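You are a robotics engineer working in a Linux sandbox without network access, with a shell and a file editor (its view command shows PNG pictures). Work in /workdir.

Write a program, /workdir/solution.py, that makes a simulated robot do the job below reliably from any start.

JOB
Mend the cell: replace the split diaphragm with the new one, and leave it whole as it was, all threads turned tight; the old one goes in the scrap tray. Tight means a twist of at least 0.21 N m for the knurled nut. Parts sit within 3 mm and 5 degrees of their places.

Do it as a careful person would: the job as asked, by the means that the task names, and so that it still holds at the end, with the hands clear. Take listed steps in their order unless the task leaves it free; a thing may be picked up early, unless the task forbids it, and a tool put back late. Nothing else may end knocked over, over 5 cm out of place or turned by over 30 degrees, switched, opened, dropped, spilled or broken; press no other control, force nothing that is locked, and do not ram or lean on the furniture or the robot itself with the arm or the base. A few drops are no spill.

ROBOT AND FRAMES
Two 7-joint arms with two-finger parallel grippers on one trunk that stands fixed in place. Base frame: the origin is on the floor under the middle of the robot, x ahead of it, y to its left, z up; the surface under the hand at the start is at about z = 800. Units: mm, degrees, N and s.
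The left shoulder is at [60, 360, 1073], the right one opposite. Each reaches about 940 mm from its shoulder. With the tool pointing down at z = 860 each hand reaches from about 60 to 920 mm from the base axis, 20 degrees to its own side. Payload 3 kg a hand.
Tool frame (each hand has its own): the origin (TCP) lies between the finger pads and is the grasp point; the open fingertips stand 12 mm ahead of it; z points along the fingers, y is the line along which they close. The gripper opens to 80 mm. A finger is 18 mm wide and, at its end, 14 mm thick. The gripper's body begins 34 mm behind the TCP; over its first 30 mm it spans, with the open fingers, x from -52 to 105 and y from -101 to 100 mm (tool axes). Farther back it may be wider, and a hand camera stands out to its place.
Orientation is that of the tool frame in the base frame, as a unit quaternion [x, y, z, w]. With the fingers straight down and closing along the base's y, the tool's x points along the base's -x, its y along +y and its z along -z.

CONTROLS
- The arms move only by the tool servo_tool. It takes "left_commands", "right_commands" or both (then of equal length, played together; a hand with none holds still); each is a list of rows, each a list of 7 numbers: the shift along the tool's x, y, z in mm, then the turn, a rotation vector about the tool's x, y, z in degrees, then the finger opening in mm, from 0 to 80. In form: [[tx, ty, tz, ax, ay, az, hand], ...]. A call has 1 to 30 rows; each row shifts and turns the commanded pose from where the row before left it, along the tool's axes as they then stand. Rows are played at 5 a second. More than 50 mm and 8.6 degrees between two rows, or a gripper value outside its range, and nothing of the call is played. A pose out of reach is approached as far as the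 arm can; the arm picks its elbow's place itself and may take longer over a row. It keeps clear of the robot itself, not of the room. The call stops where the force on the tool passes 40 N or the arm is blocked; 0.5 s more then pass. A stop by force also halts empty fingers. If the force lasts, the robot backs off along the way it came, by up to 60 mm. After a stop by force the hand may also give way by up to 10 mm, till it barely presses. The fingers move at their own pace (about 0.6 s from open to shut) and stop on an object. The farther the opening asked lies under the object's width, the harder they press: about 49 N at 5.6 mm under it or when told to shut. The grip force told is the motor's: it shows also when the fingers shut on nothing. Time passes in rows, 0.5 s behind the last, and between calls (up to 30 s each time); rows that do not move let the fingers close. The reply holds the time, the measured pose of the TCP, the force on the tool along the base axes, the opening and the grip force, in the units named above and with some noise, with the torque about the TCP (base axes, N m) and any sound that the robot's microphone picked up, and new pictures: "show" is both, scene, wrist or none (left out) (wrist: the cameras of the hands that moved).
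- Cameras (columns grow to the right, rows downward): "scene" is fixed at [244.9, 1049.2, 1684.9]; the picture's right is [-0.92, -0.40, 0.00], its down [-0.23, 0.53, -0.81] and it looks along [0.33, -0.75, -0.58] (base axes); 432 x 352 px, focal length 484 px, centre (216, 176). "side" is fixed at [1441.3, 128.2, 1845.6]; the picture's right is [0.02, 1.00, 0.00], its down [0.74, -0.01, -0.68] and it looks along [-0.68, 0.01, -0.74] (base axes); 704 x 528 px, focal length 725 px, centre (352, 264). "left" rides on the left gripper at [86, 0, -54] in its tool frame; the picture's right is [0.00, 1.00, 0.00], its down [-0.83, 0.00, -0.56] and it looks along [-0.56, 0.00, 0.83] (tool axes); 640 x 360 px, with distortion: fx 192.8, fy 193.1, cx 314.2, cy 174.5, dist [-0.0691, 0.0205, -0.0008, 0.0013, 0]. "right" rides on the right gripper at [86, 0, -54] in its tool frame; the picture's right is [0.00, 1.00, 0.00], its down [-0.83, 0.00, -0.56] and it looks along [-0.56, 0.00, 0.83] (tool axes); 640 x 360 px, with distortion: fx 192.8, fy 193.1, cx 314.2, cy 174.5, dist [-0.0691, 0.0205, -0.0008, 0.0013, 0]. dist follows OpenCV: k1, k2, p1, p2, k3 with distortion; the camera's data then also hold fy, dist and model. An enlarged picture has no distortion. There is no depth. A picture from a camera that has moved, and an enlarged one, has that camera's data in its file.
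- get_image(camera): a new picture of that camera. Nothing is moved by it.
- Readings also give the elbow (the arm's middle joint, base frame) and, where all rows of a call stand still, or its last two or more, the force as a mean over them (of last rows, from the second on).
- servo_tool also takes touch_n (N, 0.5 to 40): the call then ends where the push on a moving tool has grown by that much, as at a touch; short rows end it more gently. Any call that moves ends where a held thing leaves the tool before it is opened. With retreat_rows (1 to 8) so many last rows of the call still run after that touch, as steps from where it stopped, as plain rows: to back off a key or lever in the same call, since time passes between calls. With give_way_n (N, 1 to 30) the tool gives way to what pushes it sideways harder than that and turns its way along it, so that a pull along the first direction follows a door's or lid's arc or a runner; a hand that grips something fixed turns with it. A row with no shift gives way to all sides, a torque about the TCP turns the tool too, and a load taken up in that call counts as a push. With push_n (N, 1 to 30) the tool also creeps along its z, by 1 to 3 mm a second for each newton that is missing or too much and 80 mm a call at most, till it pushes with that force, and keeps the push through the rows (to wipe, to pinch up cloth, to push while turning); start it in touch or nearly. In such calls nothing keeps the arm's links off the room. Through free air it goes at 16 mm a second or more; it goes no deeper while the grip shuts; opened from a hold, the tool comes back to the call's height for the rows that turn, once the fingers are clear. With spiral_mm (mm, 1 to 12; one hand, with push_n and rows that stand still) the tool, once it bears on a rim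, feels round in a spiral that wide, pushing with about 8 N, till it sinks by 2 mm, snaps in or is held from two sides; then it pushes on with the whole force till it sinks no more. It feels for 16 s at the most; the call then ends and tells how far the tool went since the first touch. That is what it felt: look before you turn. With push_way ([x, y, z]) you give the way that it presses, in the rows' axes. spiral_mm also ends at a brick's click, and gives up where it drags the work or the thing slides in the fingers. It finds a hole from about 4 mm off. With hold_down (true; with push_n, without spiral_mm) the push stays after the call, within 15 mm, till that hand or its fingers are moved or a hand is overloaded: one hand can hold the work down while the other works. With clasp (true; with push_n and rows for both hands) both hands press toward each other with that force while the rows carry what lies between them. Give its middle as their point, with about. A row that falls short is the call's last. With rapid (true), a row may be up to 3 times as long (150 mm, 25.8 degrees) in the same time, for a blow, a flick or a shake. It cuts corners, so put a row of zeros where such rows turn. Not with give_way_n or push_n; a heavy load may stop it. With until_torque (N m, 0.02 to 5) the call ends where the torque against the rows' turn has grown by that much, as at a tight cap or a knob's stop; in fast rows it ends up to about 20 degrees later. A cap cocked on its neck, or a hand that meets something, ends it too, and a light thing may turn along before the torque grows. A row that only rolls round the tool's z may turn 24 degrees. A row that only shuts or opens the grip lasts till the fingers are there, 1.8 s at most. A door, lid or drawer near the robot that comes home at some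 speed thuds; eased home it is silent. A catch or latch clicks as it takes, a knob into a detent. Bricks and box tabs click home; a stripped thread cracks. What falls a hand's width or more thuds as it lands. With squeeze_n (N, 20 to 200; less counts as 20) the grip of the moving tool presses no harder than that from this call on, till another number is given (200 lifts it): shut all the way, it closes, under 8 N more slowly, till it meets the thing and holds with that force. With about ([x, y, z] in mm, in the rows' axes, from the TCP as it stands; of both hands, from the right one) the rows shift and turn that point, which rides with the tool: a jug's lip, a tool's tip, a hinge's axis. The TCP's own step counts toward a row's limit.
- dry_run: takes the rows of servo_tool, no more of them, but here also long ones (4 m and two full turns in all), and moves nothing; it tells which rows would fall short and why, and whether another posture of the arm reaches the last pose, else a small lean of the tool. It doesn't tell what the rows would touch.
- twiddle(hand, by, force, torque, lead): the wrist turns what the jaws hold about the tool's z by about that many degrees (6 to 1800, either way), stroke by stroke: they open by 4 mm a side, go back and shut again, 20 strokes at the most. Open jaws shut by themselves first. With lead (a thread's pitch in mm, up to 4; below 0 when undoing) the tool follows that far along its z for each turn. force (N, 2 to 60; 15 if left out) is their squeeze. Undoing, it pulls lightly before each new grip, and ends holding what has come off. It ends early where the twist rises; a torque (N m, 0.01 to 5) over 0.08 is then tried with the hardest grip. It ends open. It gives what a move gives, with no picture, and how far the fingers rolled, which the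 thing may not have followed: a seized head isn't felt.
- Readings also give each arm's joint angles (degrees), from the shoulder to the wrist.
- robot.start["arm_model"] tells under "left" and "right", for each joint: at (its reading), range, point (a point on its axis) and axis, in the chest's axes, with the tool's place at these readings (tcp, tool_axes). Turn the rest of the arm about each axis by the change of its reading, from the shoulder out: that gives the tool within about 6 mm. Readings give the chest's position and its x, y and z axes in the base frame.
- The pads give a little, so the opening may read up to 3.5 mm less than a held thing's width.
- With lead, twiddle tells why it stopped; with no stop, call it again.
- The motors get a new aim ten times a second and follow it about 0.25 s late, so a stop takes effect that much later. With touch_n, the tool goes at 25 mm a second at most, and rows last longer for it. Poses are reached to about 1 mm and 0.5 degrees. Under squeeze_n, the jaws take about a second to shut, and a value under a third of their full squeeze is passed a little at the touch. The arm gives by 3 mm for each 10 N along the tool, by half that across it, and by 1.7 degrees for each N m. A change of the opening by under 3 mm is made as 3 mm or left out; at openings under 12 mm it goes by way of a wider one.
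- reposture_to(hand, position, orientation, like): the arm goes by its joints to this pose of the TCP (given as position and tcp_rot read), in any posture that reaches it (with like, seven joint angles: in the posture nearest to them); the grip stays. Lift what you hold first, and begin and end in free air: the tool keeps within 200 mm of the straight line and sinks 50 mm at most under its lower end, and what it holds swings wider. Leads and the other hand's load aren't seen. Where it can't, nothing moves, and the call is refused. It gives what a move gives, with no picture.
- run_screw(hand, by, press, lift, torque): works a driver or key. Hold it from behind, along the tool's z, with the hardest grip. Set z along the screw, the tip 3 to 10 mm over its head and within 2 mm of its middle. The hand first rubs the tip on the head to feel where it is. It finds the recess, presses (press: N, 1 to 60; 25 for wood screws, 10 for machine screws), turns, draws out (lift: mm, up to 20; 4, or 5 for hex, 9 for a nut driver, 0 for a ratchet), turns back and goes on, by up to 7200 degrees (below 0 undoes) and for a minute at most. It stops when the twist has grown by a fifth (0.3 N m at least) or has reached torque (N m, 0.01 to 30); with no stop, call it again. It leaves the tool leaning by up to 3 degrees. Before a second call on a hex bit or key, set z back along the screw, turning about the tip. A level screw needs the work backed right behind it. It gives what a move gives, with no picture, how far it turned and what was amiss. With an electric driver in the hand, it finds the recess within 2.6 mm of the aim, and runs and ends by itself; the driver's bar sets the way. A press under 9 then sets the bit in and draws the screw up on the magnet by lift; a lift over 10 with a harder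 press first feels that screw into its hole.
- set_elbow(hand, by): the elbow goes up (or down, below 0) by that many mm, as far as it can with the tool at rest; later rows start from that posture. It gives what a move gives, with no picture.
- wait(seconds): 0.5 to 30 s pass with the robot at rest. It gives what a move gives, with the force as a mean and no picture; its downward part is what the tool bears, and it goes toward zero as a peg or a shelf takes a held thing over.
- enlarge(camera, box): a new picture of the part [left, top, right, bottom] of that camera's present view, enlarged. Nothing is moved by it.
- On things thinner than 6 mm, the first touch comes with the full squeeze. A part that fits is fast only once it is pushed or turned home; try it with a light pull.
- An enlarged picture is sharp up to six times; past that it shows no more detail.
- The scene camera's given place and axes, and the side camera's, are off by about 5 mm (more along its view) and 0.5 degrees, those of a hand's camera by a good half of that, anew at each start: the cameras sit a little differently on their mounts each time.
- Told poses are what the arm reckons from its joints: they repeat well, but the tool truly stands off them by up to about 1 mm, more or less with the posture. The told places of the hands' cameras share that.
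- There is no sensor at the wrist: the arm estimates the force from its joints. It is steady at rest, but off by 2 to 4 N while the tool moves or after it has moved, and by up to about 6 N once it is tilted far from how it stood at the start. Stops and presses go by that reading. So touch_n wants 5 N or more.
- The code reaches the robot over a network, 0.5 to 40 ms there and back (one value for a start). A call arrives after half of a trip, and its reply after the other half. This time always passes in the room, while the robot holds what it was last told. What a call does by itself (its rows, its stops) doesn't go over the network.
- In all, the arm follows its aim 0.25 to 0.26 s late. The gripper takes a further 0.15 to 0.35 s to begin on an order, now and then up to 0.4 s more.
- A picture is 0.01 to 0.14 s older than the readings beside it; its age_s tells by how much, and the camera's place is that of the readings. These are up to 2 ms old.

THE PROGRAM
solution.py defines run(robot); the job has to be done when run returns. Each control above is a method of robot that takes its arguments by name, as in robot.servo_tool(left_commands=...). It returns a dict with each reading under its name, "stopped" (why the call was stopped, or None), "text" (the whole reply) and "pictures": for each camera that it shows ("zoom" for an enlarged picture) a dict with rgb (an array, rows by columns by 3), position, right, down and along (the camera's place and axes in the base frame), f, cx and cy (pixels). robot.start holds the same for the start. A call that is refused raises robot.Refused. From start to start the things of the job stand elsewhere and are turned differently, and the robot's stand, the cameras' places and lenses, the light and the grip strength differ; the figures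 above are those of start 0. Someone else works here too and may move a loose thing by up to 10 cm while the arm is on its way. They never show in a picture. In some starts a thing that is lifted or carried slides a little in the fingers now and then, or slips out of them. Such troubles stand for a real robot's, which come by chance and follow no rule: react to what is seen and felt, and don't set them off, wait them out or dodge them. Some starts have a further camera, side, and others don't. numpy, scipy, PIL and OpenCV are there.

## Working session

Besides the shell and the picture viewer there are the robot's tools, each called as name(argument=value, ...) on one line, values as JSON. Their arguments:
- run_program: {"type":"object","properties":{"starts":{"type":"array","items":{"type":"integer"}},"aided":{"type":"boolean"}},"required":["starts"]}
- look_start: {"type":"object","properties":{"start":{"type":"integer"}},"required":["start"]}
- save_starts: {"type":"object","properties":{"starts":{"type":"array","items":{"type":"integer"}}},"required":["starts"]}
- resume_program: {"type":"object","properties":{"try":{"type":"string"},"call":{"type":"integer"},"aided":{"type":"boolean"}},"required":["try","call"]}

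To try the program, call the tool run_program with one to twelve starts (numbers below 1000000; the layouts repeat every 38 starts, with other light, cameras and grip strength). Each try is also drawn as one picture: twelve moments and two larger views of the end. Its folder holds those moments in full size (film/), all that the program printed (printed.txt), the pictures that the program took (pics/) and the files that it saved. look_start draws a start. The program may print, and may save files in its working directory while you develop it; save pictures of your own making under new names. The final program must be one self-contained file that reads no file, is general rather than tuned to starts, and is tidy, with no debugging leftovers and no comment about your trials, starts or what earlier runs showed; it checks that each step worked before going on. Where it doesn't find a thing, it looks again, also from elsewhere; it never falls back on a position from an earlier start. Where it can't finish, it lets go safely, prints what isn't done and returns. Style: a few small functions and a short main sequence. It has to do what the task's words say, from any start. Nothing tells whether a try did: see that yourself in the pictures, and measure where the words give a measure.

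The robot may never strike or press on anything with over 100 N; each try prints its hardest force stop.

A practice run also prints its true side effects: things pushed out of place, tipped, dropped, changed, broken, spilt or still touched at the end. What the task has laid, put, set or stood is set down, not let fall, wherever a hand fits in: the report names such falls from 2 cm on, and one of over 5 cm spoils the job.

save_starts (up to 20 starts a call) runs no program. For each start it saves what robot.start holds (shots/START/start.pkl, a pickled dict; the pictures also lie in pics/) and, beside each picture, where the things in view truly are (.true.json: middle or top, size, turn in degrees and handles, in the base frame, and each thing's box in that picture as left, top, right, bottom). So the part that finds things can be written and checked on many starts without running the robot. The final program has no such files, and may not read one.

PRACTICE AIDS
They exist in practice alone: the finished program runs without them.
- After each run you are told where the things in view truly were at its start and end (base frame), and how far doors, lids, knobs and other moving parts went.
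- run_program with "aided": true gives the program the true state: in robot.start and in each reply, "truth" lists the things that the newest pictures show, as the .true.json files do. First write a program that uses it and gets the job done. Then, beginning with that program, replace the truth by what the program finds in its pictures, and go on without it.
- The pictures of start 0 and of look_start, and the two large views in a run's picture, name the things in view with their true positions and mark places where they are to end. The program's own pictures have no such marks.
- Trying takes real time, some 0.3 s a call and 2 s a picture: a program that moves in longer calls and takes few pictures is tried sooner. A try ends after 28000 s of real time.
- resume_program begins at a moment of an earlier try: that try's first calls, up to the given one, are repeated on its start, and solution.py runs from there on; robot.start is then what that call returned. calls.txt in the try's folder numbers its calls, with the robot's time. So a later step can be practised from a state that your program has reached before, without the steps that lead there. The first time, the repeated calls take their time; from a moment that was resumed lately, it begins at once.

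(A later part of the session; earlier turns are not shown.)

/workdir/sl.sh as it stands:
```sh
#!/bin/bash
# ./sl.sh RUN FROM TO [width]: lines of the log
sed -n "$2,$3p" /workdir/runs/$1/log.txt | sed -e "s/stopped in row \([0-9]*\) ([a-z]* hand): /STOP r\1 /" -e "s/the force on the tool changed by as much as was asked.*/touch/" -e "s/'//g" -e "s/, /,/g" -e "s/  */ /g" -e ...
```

run_program(starts=[4560,4562,4567,4569,4573,4579,4580,4589,4592,4593,4596,4597], aided=true)

```text
start 4560: the program ran to its end; ended at 1300 s after 701 calls; force stops 0; side effects: none; picture: runs/054_start4560/film.png
truly, at the start (base frame, mm): new diaphragm middle [762.0, 31.0, 805.0], turned 168.0 degrees; clamp flange middle [743.0, 154.0, 869.0], turned -93.0 degrees; knurled nut middle [783.0, 151.0, 876.0], turned -93.0 degrees; knurled nut middle [700.0, 109.0, 876.0], turned -93.0 degrees; knurled nut middle [705.0, 203.0, 876.0], turned -93.0 degrees; split diaphragm middle [729.0, 154.0, 852.0], turned -93.0 degrees; scrap tray top [590.0, -39.0, 803.0], turned 157.0 degrees; scrap tray middle [590.0, -39.0, 815.0], turned 157.0 degrees; leaflet middle [957.0, 260.0, 933.0], turned -91.0 degrees
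truly, at the end (base frame, mm): new diaphragm middle [730.0, 155.0, 852.0], turned 154.0 degrees; clamp flange middle [743.0, 153.0, 869.0], turned -93.0 degrees; knurled nut middle [783.0, 151.0, 876.0], turned -52.0 degrees; knurled nut middle [700.0, 109.0, 876.0], turned -57.0 degrees; knurled nut middle [705.0, 203.0, 876.0], turned -101.0 degrees; split diaphragm middle [591.0, -38.0, 809.0], turned -143.0 degrees; scrap tray top [591.0, -39.0, 803.0], turned 157.0 degrees; retest tray middle [624.0, -486.0, 817.0], turned -95.0 degrees
A try to fit the new diaphragm failed: the new diaphragm slipped out of the fingers.
A try to fit the new diaphragm failed: the new diaphragm slipped out of the fingers.
A try to fit the new diaphragm failed: the new diaphragm slipped out of the fingers.
A try to screw a nut on failed: the nut slipped out of the fingers.
A try to screw a nut on failed: the nut slipped out of the fingers.
A try to screw a nut on failed: the nut slipped out of the fingers.
A try to screw a nut on failed: the nut slipped out of the fingers.
A nut is tight: it withstood 0.44 N m.
A nut is tight: it withstood 0.41 N m.
A nut is tight: it withstood 0.41 N m.
The cell is mended.

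start 4562: the program ran to its end; ended at 1279 s after 676 calls; force stops 0; side effects: none; picture: runs/054_start4562/film.png
truly, at the start (base frame, mm): new diaphragm middle [672.0, 82.0, 805.0], turned 119.0 degrees; clamp flange middle [771.0, 225.0, 869.0], turned -83.0 degrees; knurled nut middle [811.0, 230.0, 876.0], turned -83.0 degrees; knurled nut middle [737.0, 174.0, 876.0], turned -83.0 degrees; knurled nut middle [726.0, 266.0, 876.0], turned -83.0 degrees; split diaphragm middle [758.0, 223.0, 852.0], turned -83.0 degrees; scrap tray top [787.0, -46.0, 803.0], turned -178.0 degrees
truly, at the end (base frame, mm): new diaphragm middle [758.0, 223.0, 852.0], turned 100.0 degrees; clamp flange middle [771.0, 225.0, 869.0], turned -83.0 degrees; knurled nut middle [811.0, 230.0, 876.0], turned -43.0 degrees; knurled nut middle [737.0, 174.0, 876.0], turned -64.0 degrees; knurled nut middle [726.0, 266.0, 876.0], turned -145.0 degrees; split diaphragm middle [788.0, -44.0, 809.0], turned -133.0 degrees; scrap tray top [785.0, -43.0, 803.0], turned -178.0 degrees
A try to undo a nut failed: the nut slipped out of the fingers.
A try to lift the flange off failed: the flange slipped out of the fingers.
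A try to lift the flange off failed: the flange slipped out of the fingers.
A try to scrap the split diaphragm failed: the split diaphragm slipped out of the fingers.
A try to scrap the split diaphragm failed: the split diaphragm slipped out of the fingers.
A try to scrap the split diaphragm failed: something is in the way of the split diaphragm.
A try to scrap the split diaphragm failed: the split diaphragm slipped out of the fingers.
A nut is tight: it withstood 0.47 N m.
A nut is tight: it withstood 0.45 N m.
A nut is tight: it withstood 0.39 N m.
The cell is mended.

start 4567: the program ran to its end; ended at 202 s after 128 calls; force stops 0; side effects: none; picture: runs/054_start4567/film.png
truly, at the start (base frame, mm): new diaphragm middle [864.0, 149.0, 805.0], turned 16.0 degrees; clamp flange middle [796.0, 294.0, 869.0], turned -83.0 degrees; knurled nut middle [836.0, 299.0, 876.0], turned -83.0 degrees; knurled nut middle [761.0, 243.0, 876.0], turned -83.0 degrees; knurled nut middle [750.0, 336.0, 876.0], turned -83.0 degrees; split diaphragm middle [782.0, 293.0, 852.0], turned -83.0 degrees; scrap tray top [692.0, 34.0, 803.0], turned -20.0 degrees; scrap tray middle [692.0, 34.0, 815.0], turned -20.0 degrees
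truly, at the end (base frame, mm): new diaphragm middle [864.0, 149.0, 805.0], turned 16.0 degrees; clamp flange middle [796.0, 294.0, 869.0], turned -83.0 degrees; knurled nut middle [836.0, 299.0, 876.0], turned -83.0 degrees; knurled nut middle [761.0, 243.0, 876.0], turned -83.0 degrees; knurled nut middle [750.0, 336.0, 876.0], turned -83.0 degrees; split diaphragm middle [782.0, 293.0, 852.0], turned -83.0 degrees; scrap tray top [692.0, 34.0, 803.0], turned -20.0 degrees
A try to find the cell failed: the nuts do not show clearly.
A try to find the cell failed: the nuts do not show clearly.
A try to find the cell failed: the nuts do not show clearly.
A try to find the cell failed: the nuts do not show clearly.
A try to find the cell failed: the nuts do not show clearly.
A try to find the cell failed: the nuts do not show clearly.
A try to find the cell failed: the nuts do not show clearly.
A try to find the cell failed: the nuts do not show clearly.
A try to find the cell failed: the nuts do not show clearly.
A try to find the cell failed: the nuts do not show clearly.
Not done: find the cell, and all steps after it.

start 4569: the program ran to its end; ended at 1058 s after 618 calls; force stops 0; side effects: none; picture: runs/054_start4569/film.png
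truly, at the start (base frame, mm): new diaphragm middle [784.0, -139.0, 805.0], turned 30.0 degrees; clamp flange middle [763.0, 44.0, 869.0], turned -93.0 degrees; knurled nut middle [804.0, 41.0, 876.0], turned -93.0 degrees; knurled nut middle [720.0, -1.0, 876.0], turned -93.0 degrees; knurled nut middle [725.0, 92.0, 876.0], turned -93.0 degrees; split diaphragm middle [750.0, 44.0, 852.0], turned -93.0 degrees; scrap tray top [711.0, -284.0, 803.0], turned -93.0 degrees; scrap tray middle [711.0, -284.0, 815.0], turned -93.0 degrees
truly, at the end (base frame, mm): new diaphragm middle [750.0, 44.0, 852.0], turned 87.0 degrees; clamp flange middle [763.0, 43.0, 869.0], turned -93.0 degrees; knurled nut middle [804.0, 41.0, 876.0], turned 9.0 degrees; knurled nut middle [720.0, -1.0, 876.0], turned -68.0 degrees; knurled nut middle [725.0, 92.0, 876.0], turned -66.0 degrees; split diaphragm middle [715.0, -272.0, 809.0], turned -99.0 degrees; scrap tray top [711.0, -284.0, 803.0], turned -93.0 degrees; retest tray middle [644.0, -596.0, 817.0], turned -95.0 degrees
truly, parts that move: lab balance tare button slides from 0 (shut) to 2 (open) mm: -0 at the start, -0 to -0 on the way, -0 at the end
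A try to scrap the split diaphragm failed: the split diaphragm slipped out of the fingers.
A nut is tight: it withstood 0.48 N m.
A nut is tight: it withstood 0.47 N m.
A nut is tight: it withstood 0.44 N m.
The cell is mended.

start 4573: the program ran to its end; ended at 1353 s after 718 calls; force stops 0; side effects: none; picture: runs/054_start4573/film.png
truly, at the start (base frame, mm): new diaphragm middle [828.0, -98.0, 805.0], turned 167.0 degrees; clamp flange middle [711.0, 103.0, 869.0], turned -91.0 degrees; knurled nut middle [752.0, 103.0, 876.0], turned -91.0 degrees; knurled nut middle [670.0, 57.0, 876.0], turned -91.0 degrees; knurled nut middle [671.0, 150.0, 876.0], turned -91.0 degrees; split diaphragm middle [698.0, 103.0, 852.0], turned -91.0 degrees; scrap tray top [579.0, -166.0, 803.0], turned -179.0 degrees; scrap tray middle [579.0, -166.0, 815.0], turned -179.0 degrees; retest tray middle [619.0, -541.0, 817.0], turned -93.0 degrees
truly, at the end (base frame, mm): new diaphragm middle [698.0, 103.0, 852.0], turned -120.0 degrees; clamp flange middle [711.0, 103.0, 869.0], turned -91.0 degrees; knurled nut middle [752.0, 103.0, 876.0], turned -53.0 degrees; knurled nut middle [670.0, 57.0, 876.0], turned -17.0 degrees; knurled nut middle [671.0, 150.0, 876.0], turned -70.0 degrees; split diaphragm middle [580.0, -165.0, 809.0], turned -143.0 degrees; scrap tray top [576.0, -167.0, 803.0], turned -178.0 degrees; retest tray middle [619.0, -541.0, 817.0], turned -93.0 degrees
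A try to lay the nut aside failed: the nut slipped out of the fingers.
A try to lay the nut aside failed: the nut slipped out of the fingers.
A try to lift the flange off failed: the flange slipped out of the fingers.
A try to scrap the split diaphragm failed: the split diaphragm slipped out of the fingers.
A try to fit the flange failed: the flange slipped out of the fingers.
A try to fit the flange failed: the flange slipped out of the fingers.
A try to fit the flange failed: the flange slipped out of the fingers.
A try to screw a nut on failed: the nut is not where it was expected.
A nut is tight: it withstood 0.49 N m.
A nut is tight: it withstood 0.33 N m.
A nut is tight: it withstood 0.47 N m.
The cell is mended.

start 4579: the program ran to its end; ended at 2109 s after 851 calls; force stops 0; side effects: none; picture: runs/054_start4579/film.png
truly, at the start (base frame, mm): new diaphragm middle [806.0, -14.0, 805.0], turned 27.0 degrees; clamp flange middle [726.0, 160.0, 869.0], turned -89.0 degrees; knurled nut middle [766.0, 161.0, 876.0], turned -89.0 degrees; knurled nut middle [686.0, 113.0, 876.0], turned -89.0 degrees; knurled nut middle [684.0, 206.0, 876.0], turned -89.0 degrees; split diaphragm middle [712.0, 160.0, 852.0], turned -89.0 degrees; scrap tray top [663.0, -60.0, 803.0], turned 159.0 degrees; scrap tray middle [663.0, -60.0, 815.0], turned 159.0 degrees
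truly, at the end (base frame, mm): new diaphragm middle [712.0, 160.0, 852.0], turned 24.0 degrees; clamp flange middle [726.0, 161.0, 869.0], turned -89.0 degrees; knurled nut middle [766.0, 161.0, 876.0], turned -41.0 degrees; knurled nut middle [333.0, 170.0, 812.0], turned -60.0 degrees; knurled nut middle [684.0, 206.0, 876.0], turned 36.0 degrees; split diaphragm middle [664.0, -61.0, 809.0], turned -142.0 degrees; scrap tray top [663.0, -60.0, 803.0], turned 159.0 degrees; retest tray middle [654.0, -486.0, 817.0], turned -91.0 degrees
truly, parts that move: lab balance tare button slides from 0 (shut) to 2 (open) mm: -0 at the start, -0 to -0 on the way, -0 at the end; lab balance side door slides from 0 (shut) to 108 (open) mm: 0 at the start, 0 to 0 on the way, 0 at the end
A try to lay the nut aside failed: the nut slipped out of the fingers.
A try to fit the new diaphragm failed: the new diaphragm does not sit right.
A try to fit the flange failed: the flange slipped out of the fingers.
A try to screw a nut on failed: the nut slipped out of the fingers.
A try to screw a nut on failed: the nut slipped out of the fingers.
A try to screw a nut on failed: the nut slipped out of the fingers.
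A try to screw a nut on failed: the nut is nowhere to be seen.
A try to screw a nut on failed: the nut is nowhere to be seen.
A try to screw a nut on failed: the nut is nowhere to be seen.
A try to screw a nut on failed: the nut is nowhere to be seen.
A try to screw a nut on failed: the nut is nowhere to be seen.
A try to screw a nut on failed: the nut is nowhere to be seen.
A try to screw a nut on failed: the nut is nowhere to be seen.
A try to screw a nut on failed: the nut is nowhere to be seen.
A try to screw a nut on failed: the nut is nowhere to be seen.
Not done: screw a nut on, and all steps after it.

start 4580: the program ran to its end; ended at 1189 s after 670 calls; force stops 0; side effects: none; picture: runs/054_start4580/film.png
truly, at the start (base frame, mm): new diaphragm middle [683.0, 108.0, 805.0], turned 130.0 degrees; clamp flange middle [761.0, 234.0, 869.0], turned -88.0 degrees; knurled nut middle [802.0, 235.0, 876.0], turned -88.0 degrees; knurled nut middle [723.0, 185.0, 876.0], turned -88.0 degrees; knurled nut middle [719.0, 279.0, 876.0], turned -88.0 degrees; split diaphragm middle [748.0, 233.0, 852.0], turned -88.0 degrees; scrap tray top [813.0, 44.0, 803.0], turned -6.0 degrees; scrap tray middle [813.0, 44.0, 815.0], turned -6.0 degrees
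truly, at the end (base frame, mm): new diaphragm middle [748.0, 233.0, 852.0], turned 137.0 degrees; clamp flange middle [761.0, 234.0, 869.0], turned -88.0 degrees; knurled nut middle [802.0, 235.0, 876.0], turned -105.0 degrees; knurled nut middle [723.0, 185.0, 876.0], turned -56.0 degrees; knurled nut middle [719.0, 279.0, 876.0], turned -62.0 degrees; split diaphragm middle [815.0, 45.0, 809.0], turned -69.0 degrees; scrap tray top [813.0, 44.0, 803.0], turned -6.0 degrees
A try to lay the nut aside failed: the nut slipped out of the fingers.
A try to fit the new diaphragm failed: the new diaphragm is not where it was expected.
A try to screw a nut on failed: the nut slipped out of the fingers.
A try to screw a nut on failed: the nut slipped out of the fingers.
A try to screw a nut on failed: the nut slipped out of the fingers.
A try to screw a nut on failed: the nut slipped out of the fingers.
A try to screw a nut on failed: the nut slipped out of the fingers.
A nut is tight: it withstood 0.40 N m.
A nut is tight: it withstood 0.45 N m.
A nut is tight: it withstood 0.44 N m.
The cell is mended.

start 4589: the program ran to its end; ended at 1468 s after 784 calls; force stops 0; side effects: none; picture: runs/054_start4589/film.png
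truly, at the start (base frame, mm): new diaphragm middle [719.0, 19.0, 805.0], turned 24.0 degrees; clamp flange middle [766.0, 174.0, 869.0], turned -91.0 degrees; knurled nut middle [806.0, 174.0, 876.0], turned -91.0 degrees; knurled nut middle [725.0, 128.0, 876.0], turned -91.0 degrees; knurled nut middle [726.0, 222.0, 876.0], turned -91.0 degrees; split diaphragm middle [752.0, 175.0, 852.0], turned -91.0 degrees; scrap tray top [727.0, -155.0, 803.0], turned -91.0 degrees; scrap tray middle [727.0, -155.0, 815.0], turned -91.0 degrees
truly, at the end (base frame, mm): new diaphragm middle [753.0, 174.0, 852.0], turned 47.0 degrees; clamp flange middle [766.0, 174.0, 869.0], turned -91.0 degrees; knurled nut middle [806.0, 174.0, 876.0], turned -171.0 degrees; knurled nut middle [725.0, 128.0, 876.0], turned -110.0 degrees; knurled nut middle [726.0, 222.0, 876.0], turned 0.0 degrees; split diaphragm middle [728.0, -155.0, 809.0], turned -115.0 degrees; scrap tray top [728.0, -155.0, 803.0], turned -91.0 degrees; retest tray middle [673.0, -469.0, 817.0], turned -93.0 degrees
truly, parts that move: lab balance tare button slides from 0 (shut) to 2 (open) mm: -0 at the start, -0 to -0 on the way, -0 at the end
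A try to lay the nut aside failed: the nut slipped out of the fingers.
A try to lay the nut aside failed: the nut slipped out of the fingers.
A try to lay the nut aside failed: the nut slipped out of the fingers.
A try to lift the flange off failed: the flange slipped out of the fingers.
A try to lift the flange off failed: the flange slipped out of the fingers.
A try to fit the new diaphragm failed: something is in the way of the new diaphragm.
A try to fit the new diaphragm failed: the new diaphragm is not where it was expected.
A try to fit the flange failed: the flange slipped out of the fingers.
A try to screw a nut on failed: the nut slipped out of the fingers.
A try to screw a nut on failed: the nut slipped out of the fingers.
A nut is tight: it withstood 0.38 N m.
A nut is tight: it withstood 0.43 N m.
A nut is tight: it withstood 0.39 N m.
The cell is mended.

start 4592: the program ran to its end; ended at 1409 s after 738 calls; force stops 0; side effects: none; picture: runs/054_start4592/film.png
truly, at the start (base frame, mm): new diaphragm middle [834.0, -62.0, 805.0], turned -133.0 degrees; clamp flange middle [755.0, 111.0, 869.0], turned -86.0 degrees; knurled nut middle [796.0, 115.0, 876.0], turned -86.0 degrees; knurled nut middle [719.0, 62.0, 876.0], turned -86.0 degrees; knurled nut middle [711.0, 155.0, 876.0], turned -86.0 degrees; split diaphragm middle [742.0, 110.0, 852.0], turned -86.0 degrees; scrap tray top [664.0, -132.0, 803.0], turned -34.0 degrees; scrap tray middle [664.0, -132.0, 815.0], turned -34.0 degrees
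truly, at the end (base frame, mm): new diaphragm middle [742.0, 111.0, 852.0], turned -107.0 degrees; clamp flange middle [756.0, 112.0, 869.0], turned -86.0 degrees; knurled nut middle [796.0, 115.0, 876.0], turned 14.0 degrees; knurled nut middle [719.0, 62.0, 876.0], turned 4.0 degrees; knurled nut middle [711.0, 155.0, 876.0], turned -60.0 degrees; split diaphragm middle [664.0, -136.0, 809.0], turned -80.0 degrees; scrap tray top [664.0, -138.0, 803.0], turned -33.0 degrees
A try to lay the nut aside failed: the nut slipped out of the fingers.
A try to scrap the split diaphragm failed: the split diaphragm slipped out of the fingers.
A try to scrap the split diaphragm failed: the split diaphragm does not come free.
A try to fit the flange failed: the flange slipped out of the fingers.
A try to screw a nut on failed: the nut slipped out of the fingers.
A try to screw a nut on failed: the nut slipped out of the fingers.
A try to screw a nut on failed: the nut slipped out of the fingers.
A nut is tight: it withstood 0.38 N m.
A nut is tight: it withstood 0.42 N m.
A nut is tight: it withstood 0.44 N m.
The cell is mended.

start 4593: the program ran to its end; ended at 1237 s after 660 calls; force stops 0; side effects: none; picture: runs/054_start4593/film.png
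truly, at the start (base frame, mm): new diaphragm middle [767.0, 153.0, 805.0], turned -7.0 degrees; clamp flange middle [661.0, 60.0, 869.0], turned -90.0 degrees; knurled nut middle [702.0, 60.0, 876.0], turned -90.0 degrees; knurled nut middle [620.0, 13.0, 876.0], turned -90.0 degrees; knurled nut middle [621.0, 107.0, 876.0], turned -90.0 degrees; split diaphragm middle [648.0, 60.0, 852.0], turned -90.0 degrees; scrap tray top [626.0, -270.0, 803.0], turned -90.0 degrees; scrap tray middle [626.0, -270.0, 815.0], turned -90.0 degrees
truly, at the end (base frame, mm): new diaphragm middle [647.0, 61.0, 852.0], turned -3.0 degrees; clamp flange middle [661.0, 60.0, 869.0], turned -90.0 degrees; knurled nut middle [702.0, 60.0, 876.0], turned -136.0 degrees; knurled nut middle [620.0, 13.0, 876.0], turned -84.0 degrees; knurled nut middle [621.0, 107.0, 876.0], turned -138.0 degrees; split diaphragm middle [629.0, -272.0, 809.0], turned 151.0 degrees; scrap tray top [632.0, -276.0, 803.0], turned -90.0 degrees; retest tray middle [574.0, -585.0, 817.0], turned -92.0 degrees
truly, parts that move: lab balance tare button slides from 0 (shut) to 2 (open) mm: -0 at the start, -0 to -0 on the way, -0 at the end
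A try to lay the nut aside failed: the nut slipped out of the fingers.
A try to lift the flange off failed: the flange slipped out of the fingers.
A try to lift the flange off failed: the flange slipped out of the fingers.
A try to scrap the split diaphragm failed: the split diaphragm slipped out of the fingers.
A try to scrap the split diaphragm failed: the split diaphragm does not come free.
A try to scrap the split diaphragm failed: the split diaphragm slipped out of the fingers.
A try to screw a nut on failed: the fingers missed the nut.
A nut is tight: it withstood 0.45 N m.
A nut is tight: it withstood 0.40 N m.
A nut is tight: it withstood 0.43 N m.
The cell is mended.

start 4596: the program ran to its end; ended at 1088 s after 623 calls; force stops 0; side effects: none; picture: runs/054_start4596/film.png
truly, at the start (base frame, mm): new diaphragm middle [774.0, 56.0, 805.0], turned -55.0 degrees; clamp flange middle [671.0, 11.0, 869.0], turned -85.0 degrees; knurled nut middle [712.0, 14.0, 876.0], turned -85.0 degrees; knurled nut middle [635.0, -39.0, 876.0], turned -85.0 degrees; knurled nut middle [627.0, 55.0, 876.0], turned -85.0 degrees; split diaphragm middle [658.0, 10.0, 852.0], turned -85.0 degrees; scrap tray top [622.0, -165.0, 803.0], turned -159.0 degrees; scrap tray middle [622.0, -165.0, 815.0], turned -159.0 degrees; retest tray middle [639.0, -638.0, 817.0], turned -87.0 degrees
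truly, at the end (base frame, mm): new diaphragm middle [658.0, 11.0, 852.0], turned -72.0 degrees; clamp flange middle [671.0, 11.0, 869.0], turned -85.0 degrees; knurled nut middle [712.0, 14.0, 876.0], turned -68.0 degrees; knurled nut middle [635.0, -39.0, 876.0], turned -71.0 degrees; knurled nut middle [627.0, 55.0, 876.0], turned -70.0 degrees; split diaphragm middle [619.0, -162.0, 809.0], turned -44.0 degrees; scrap tray top [622.0, -165.0, 803.0], turned -159.0 degrees; retest tray middle [639.0, -638.0, 817.0], turned -87.0 degrees; poplin length middle [446.0, 800.0, 800.0], its own corners [[272.0, 950.0, 801.0], [307.0, 629.0, 801.0], [609.0, 655.0, 801.0], [574.0, 976.0, 801.0]], 100% lying open
A try to lift the flange off failed: the flange slipped out of the fingers.
A try to lift the flange off failed: the flange slipped out of the fingers.
A try to fit the new diaphragm failed: the new diaphragm does not sit right.
A nut is tight: it withstood 0.44 N m.
A nut is tight: it withstood 0.44 N m.
A nut is tight: it withstood 0.45 N m.
The cell is mended.

start 4597: the program ran to its end; ended at 1522 s after 866 calls; force stops 0; side effects: none; picture: runs/054_start4597/film.png
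truly, at the start (base frame, mm): new diaphragm middle [604.0, -85.0, 805.0], turned -174.0 degrees; clamp flange middle [745.0, -4.0, 869.0], turned -96.0 degrees; knurled nut middle [786.0, -9.0, 876.0], turned -96.0 degrees; knurled nut middle [700.0, -46.0, 876.0], turned -96.0 degrees; knurled nut middle [711.0, 46.0, 876.0], turned -96.0 degrees; split diaphragm middle [732.0, -3.0, 852.0], turned -96.0 degrees; scrap tray top [704.0, -287.0, 803.0], turned 12.0 degrees; scrap tray middle [704.0, -287.0, 815.0], turned 12.0 degrees
truly, at the end (base frame, mm): new diaphragm middle [732.0, -3.0, 852.0], turned 129.0 degrees; clamp flange middle [746.0, -5.0, 869.0], turned -96.0 degrees; knurled nut middle [786.0, -9.0, 876.0], turned -106.0 degrees; knurled nut middle [700.0, -46.0, 876.0], turned -73.0 degrees; knurled nut middle [711.0, 46.0, 876.0], turned 40.0 degrees; split diaphragm middle [705.0, -285.0, 809.0], turned -126.0 degrees; scrap tray top [702.0, -289.0, 803.0], turned 12.0 degrees; retest tray middle [591.0, -636.0, 817.0], turned -98.0 degrees
truly, parts that move: lab balance tare button slides from 0 (shut) to 2 (open) mm: -0 at the start, -0 to -0 on the way, -0 at the end
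A try to lay the nut aside failed: the nut slipped out of the fingers.
A try to lay the nut aside failed: the nut slipped out of the fingers.
A try to lift the flange off failed: the flange slipped out of the fingers.
A try to lift the flange off failed: the flange slipped out of the fingers.
A try to scrap the split diaphragm failed: the split diaphragm slipped out of the fingers.
A try to scrap the split diaphragm failed: the split diaphragm slipped out of the fingers.
A try to screw a nut on failed: the nut slipped out of the fingers.
A try to tighten a nut failed: a nut does not come tight.
A nut is tight: it withstood 0.41 N m.
A nut is tight: it withstood 0.38 N m.
A nut is tight: it withstood 0.42 N m.
The cell is mended.
```

```bash
cd /workdir && ./sl.sh 054_start4567 1 30 200; cat pm.py; python3 pm.py 054_start4567 1 14
```

```text
 0.0 ===== find the cell call None
 4.2 #1 r 18 {} p [379.5,-503.9,1130.3] F [0.2,-0.1,0.8] o 80.0 0.0 j [3,-41,-22,145,-15,75,-10] 
 7.3 #2 l 13 {} p [599.3,119.6,1099.9] F [1.4,1.2,-0.6] o 80.0 0.1 j [10,6,15,106,-2,68,25] 
 10.4 #4 l 10 {} p [709.8,284.3,1099.8] F [-0.1,-0.3,-0.1] o 80.0 0.0 j [0,18,8,90,-2,72,2] 
 13.6 #6 l 13 {rapid: True} p [708.7,284.4,960.6] F [0.6,0.3,1.4] o 80.0 0.0 j [7,24,-1,102,0,54,75] 
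 16.6 #8 l 12 {rapid: True} p [708.7,284.3,959.7] F [1.7,1.0,0.4] o 80.0 0.0 j [-8,26,17,101,-9,54,-39] 
 19.6 #10 l 12 {rapid: True} p [708.9,284.4,960.2] F [0.5,-0.6,-0.8] o 80.0 0.0 j [-26,30,37,101,-21,56,-151] 
 19.6 SETBACK the nuts do not show clearly
 21.2 #12 set_elbow l p [708.8,284.3,960.1] F [1.3,1.3,-0.8] j [-18,27,28,101,-15,55,-155]
 25.3 #13 l 18 {rapid: True} p [599.5,121.3,1100.7] F [1.4,1.7,2.1] o 80.0 0.0 j [3,7,22,106,-2,68,25] 
 26.7 #15 set_elbow l p [599.5,121.3,1100.6] F [1.1,1.7,2.4] j [3,7,22,106,-2,68,25]
 29.3 #16 l 10 {} p [707.8,284.6,1099.7] F [-0.5,0.9,-1.6] o 80.0 0.0 j [-6,18,14,91,-4,71,3] 
 32.4 #18 l 13 {rapid: True} p [708.1,284.9,960.3] F [-0.3,1.3,1.2] o 80.0 0.1 j [0,25,7,102,-4,54,78] 
 35.4 #20 l 12 {rapid: True} p [709.0,284.9,960.4] F [-1.6,1.2,0.6] o 80.0 0.1 j [-15,27,24,101,-13,55,-37] 
 36.3 #22 set_elbow l p [709.0,284.9,960.5] F [-1.6,1.2,0.9] j [-15,27,24,101,-13,55,-37]
 39.2 #23 l 12 {rapid: True} p [708.3,284.4,959.2] F [0.4,1.5,-0.3] o 80.0 0.0 j [-32,32,44,101,-26,58,-149] 
 39.2 SETBACK the nuts do not show clearly
 41.1 #25 set_elbow l p [708.4,284.2,959.5] F [1.4,0.6,-1.1] j [-14,26,23,102,-12,54,-157]
 45.2 #26 l 18 {rapid: True} p [599.6,119.6,1100.0] F [1.1,0.7,-1.1] o 80.0 0.0 j [7,6,18,106,-2,67,25] 
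 48.3 #28 l 10 {} p [707.7,284.6,1100.1] F [0.4,1.6,-0.8] o 80.0 0.1 j [-2,18,10,90,-4,72,3] 
 51.5 #30 l 13 {rapid: True} p [708.7,284.0,959.9] F [1.0,1.8,-0.5] o 80.0 0.1 j [5,24,2,102,-1,54,75] 
 54.5 #32 l 12 {rapid: True} p [709.2,283.7,960.2] F [0.2,-0.6,1.4] o 80.0 0.0 j [-12,26,21,101,-11,55,-38] 
 55.3 #34 set_elbow l p [709.2,283.7,960.2] F [0.7,-0.4,1.6] j [-12,26,21,101,-11,55,-38]
 58.3 #35 l 12 {rapid: True} p [708.3,284.1,960.4] F [-0.6,3.2,0.4] o 80.0 0.1 j [-28,30,39,101,-23,56,-151] 
 58.3 SETBACK the nuts do not show clearly
 59.8 #37 set_elbow l p [708.3,283.8,960.3] F [-0.1,3.3,-1.0] j [-23,29,34,101,-19,56,-153]
 64.1 #38 l 18 {rapid: True} p [600.8,120.4,1100.1] F [-0.2,2.7,-0.6] o 80.0 0.0 j [-1,7,26,106,-4,68,26] 
 65.5 #40 set_elbow l p [600.4,119.7,1100.0] F [0.2,3.2,-0.9] j [-1,7,26,106,-4,68,26]
 68.0 #41 l 10 {} p [708.4,284.7,1099.4] F [-1.6,1.0,-0.4] o 80.0 0.0 j [-10,19,19,90,-6,72,4] 
 71.2 #43 l 13 {rapid: True} p [708.3,283.8,959.9] F [0.1,2.2,1.5] o 80.0 0.1 j [-3,25,11,102,-6,54,79] 
# python3 pm.py RUN FROM TO [cols w]: montage of the program's own pictures between two calls
import sys,glob,cv2,numpy as np,os
run,a,b=sys.argv[1],int(sys.argv[2]),int(sys.argv[3]); c=int(sys.argv[4]) if len(sys.argv)>4 else 6; w=int(sys.argv[5]) if len(sys.argv)>5 else 320
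calls=[l.split() for l in open(f'runs/{run}/calls.txt') if l.split()[-1] in('get_image','enlarge')]
files=[f for f in sorted(glob.glob(f'runs/{run}/pics/*.png')) if not os.path.basename(f).startswith('000')]
assert len(calls)==len(files),(len(calls),len(files))
ims=[]
for k,f in zip(calls,files):
    if a<=int(k[0])<=b:
        im=cv2.resize(cv2.imread(f),(w,w*9//16),interpolation=cv2.INTER_AREA); cv2.putText(im,'#%s %ss %s'%(k[0],k[1],os.path.basename(f)[:3]),(3,14),0,0.5,(0,255,255),2); ims.append(im)
while len(ims)%c: ims.append(ims[0]*0)
cv2.imwrite('/tmp/m.png',np.vstack([np.hstack(ims[i:i+c]) for i in range(0,len(ims),c)])); print(len(ims))
6
```

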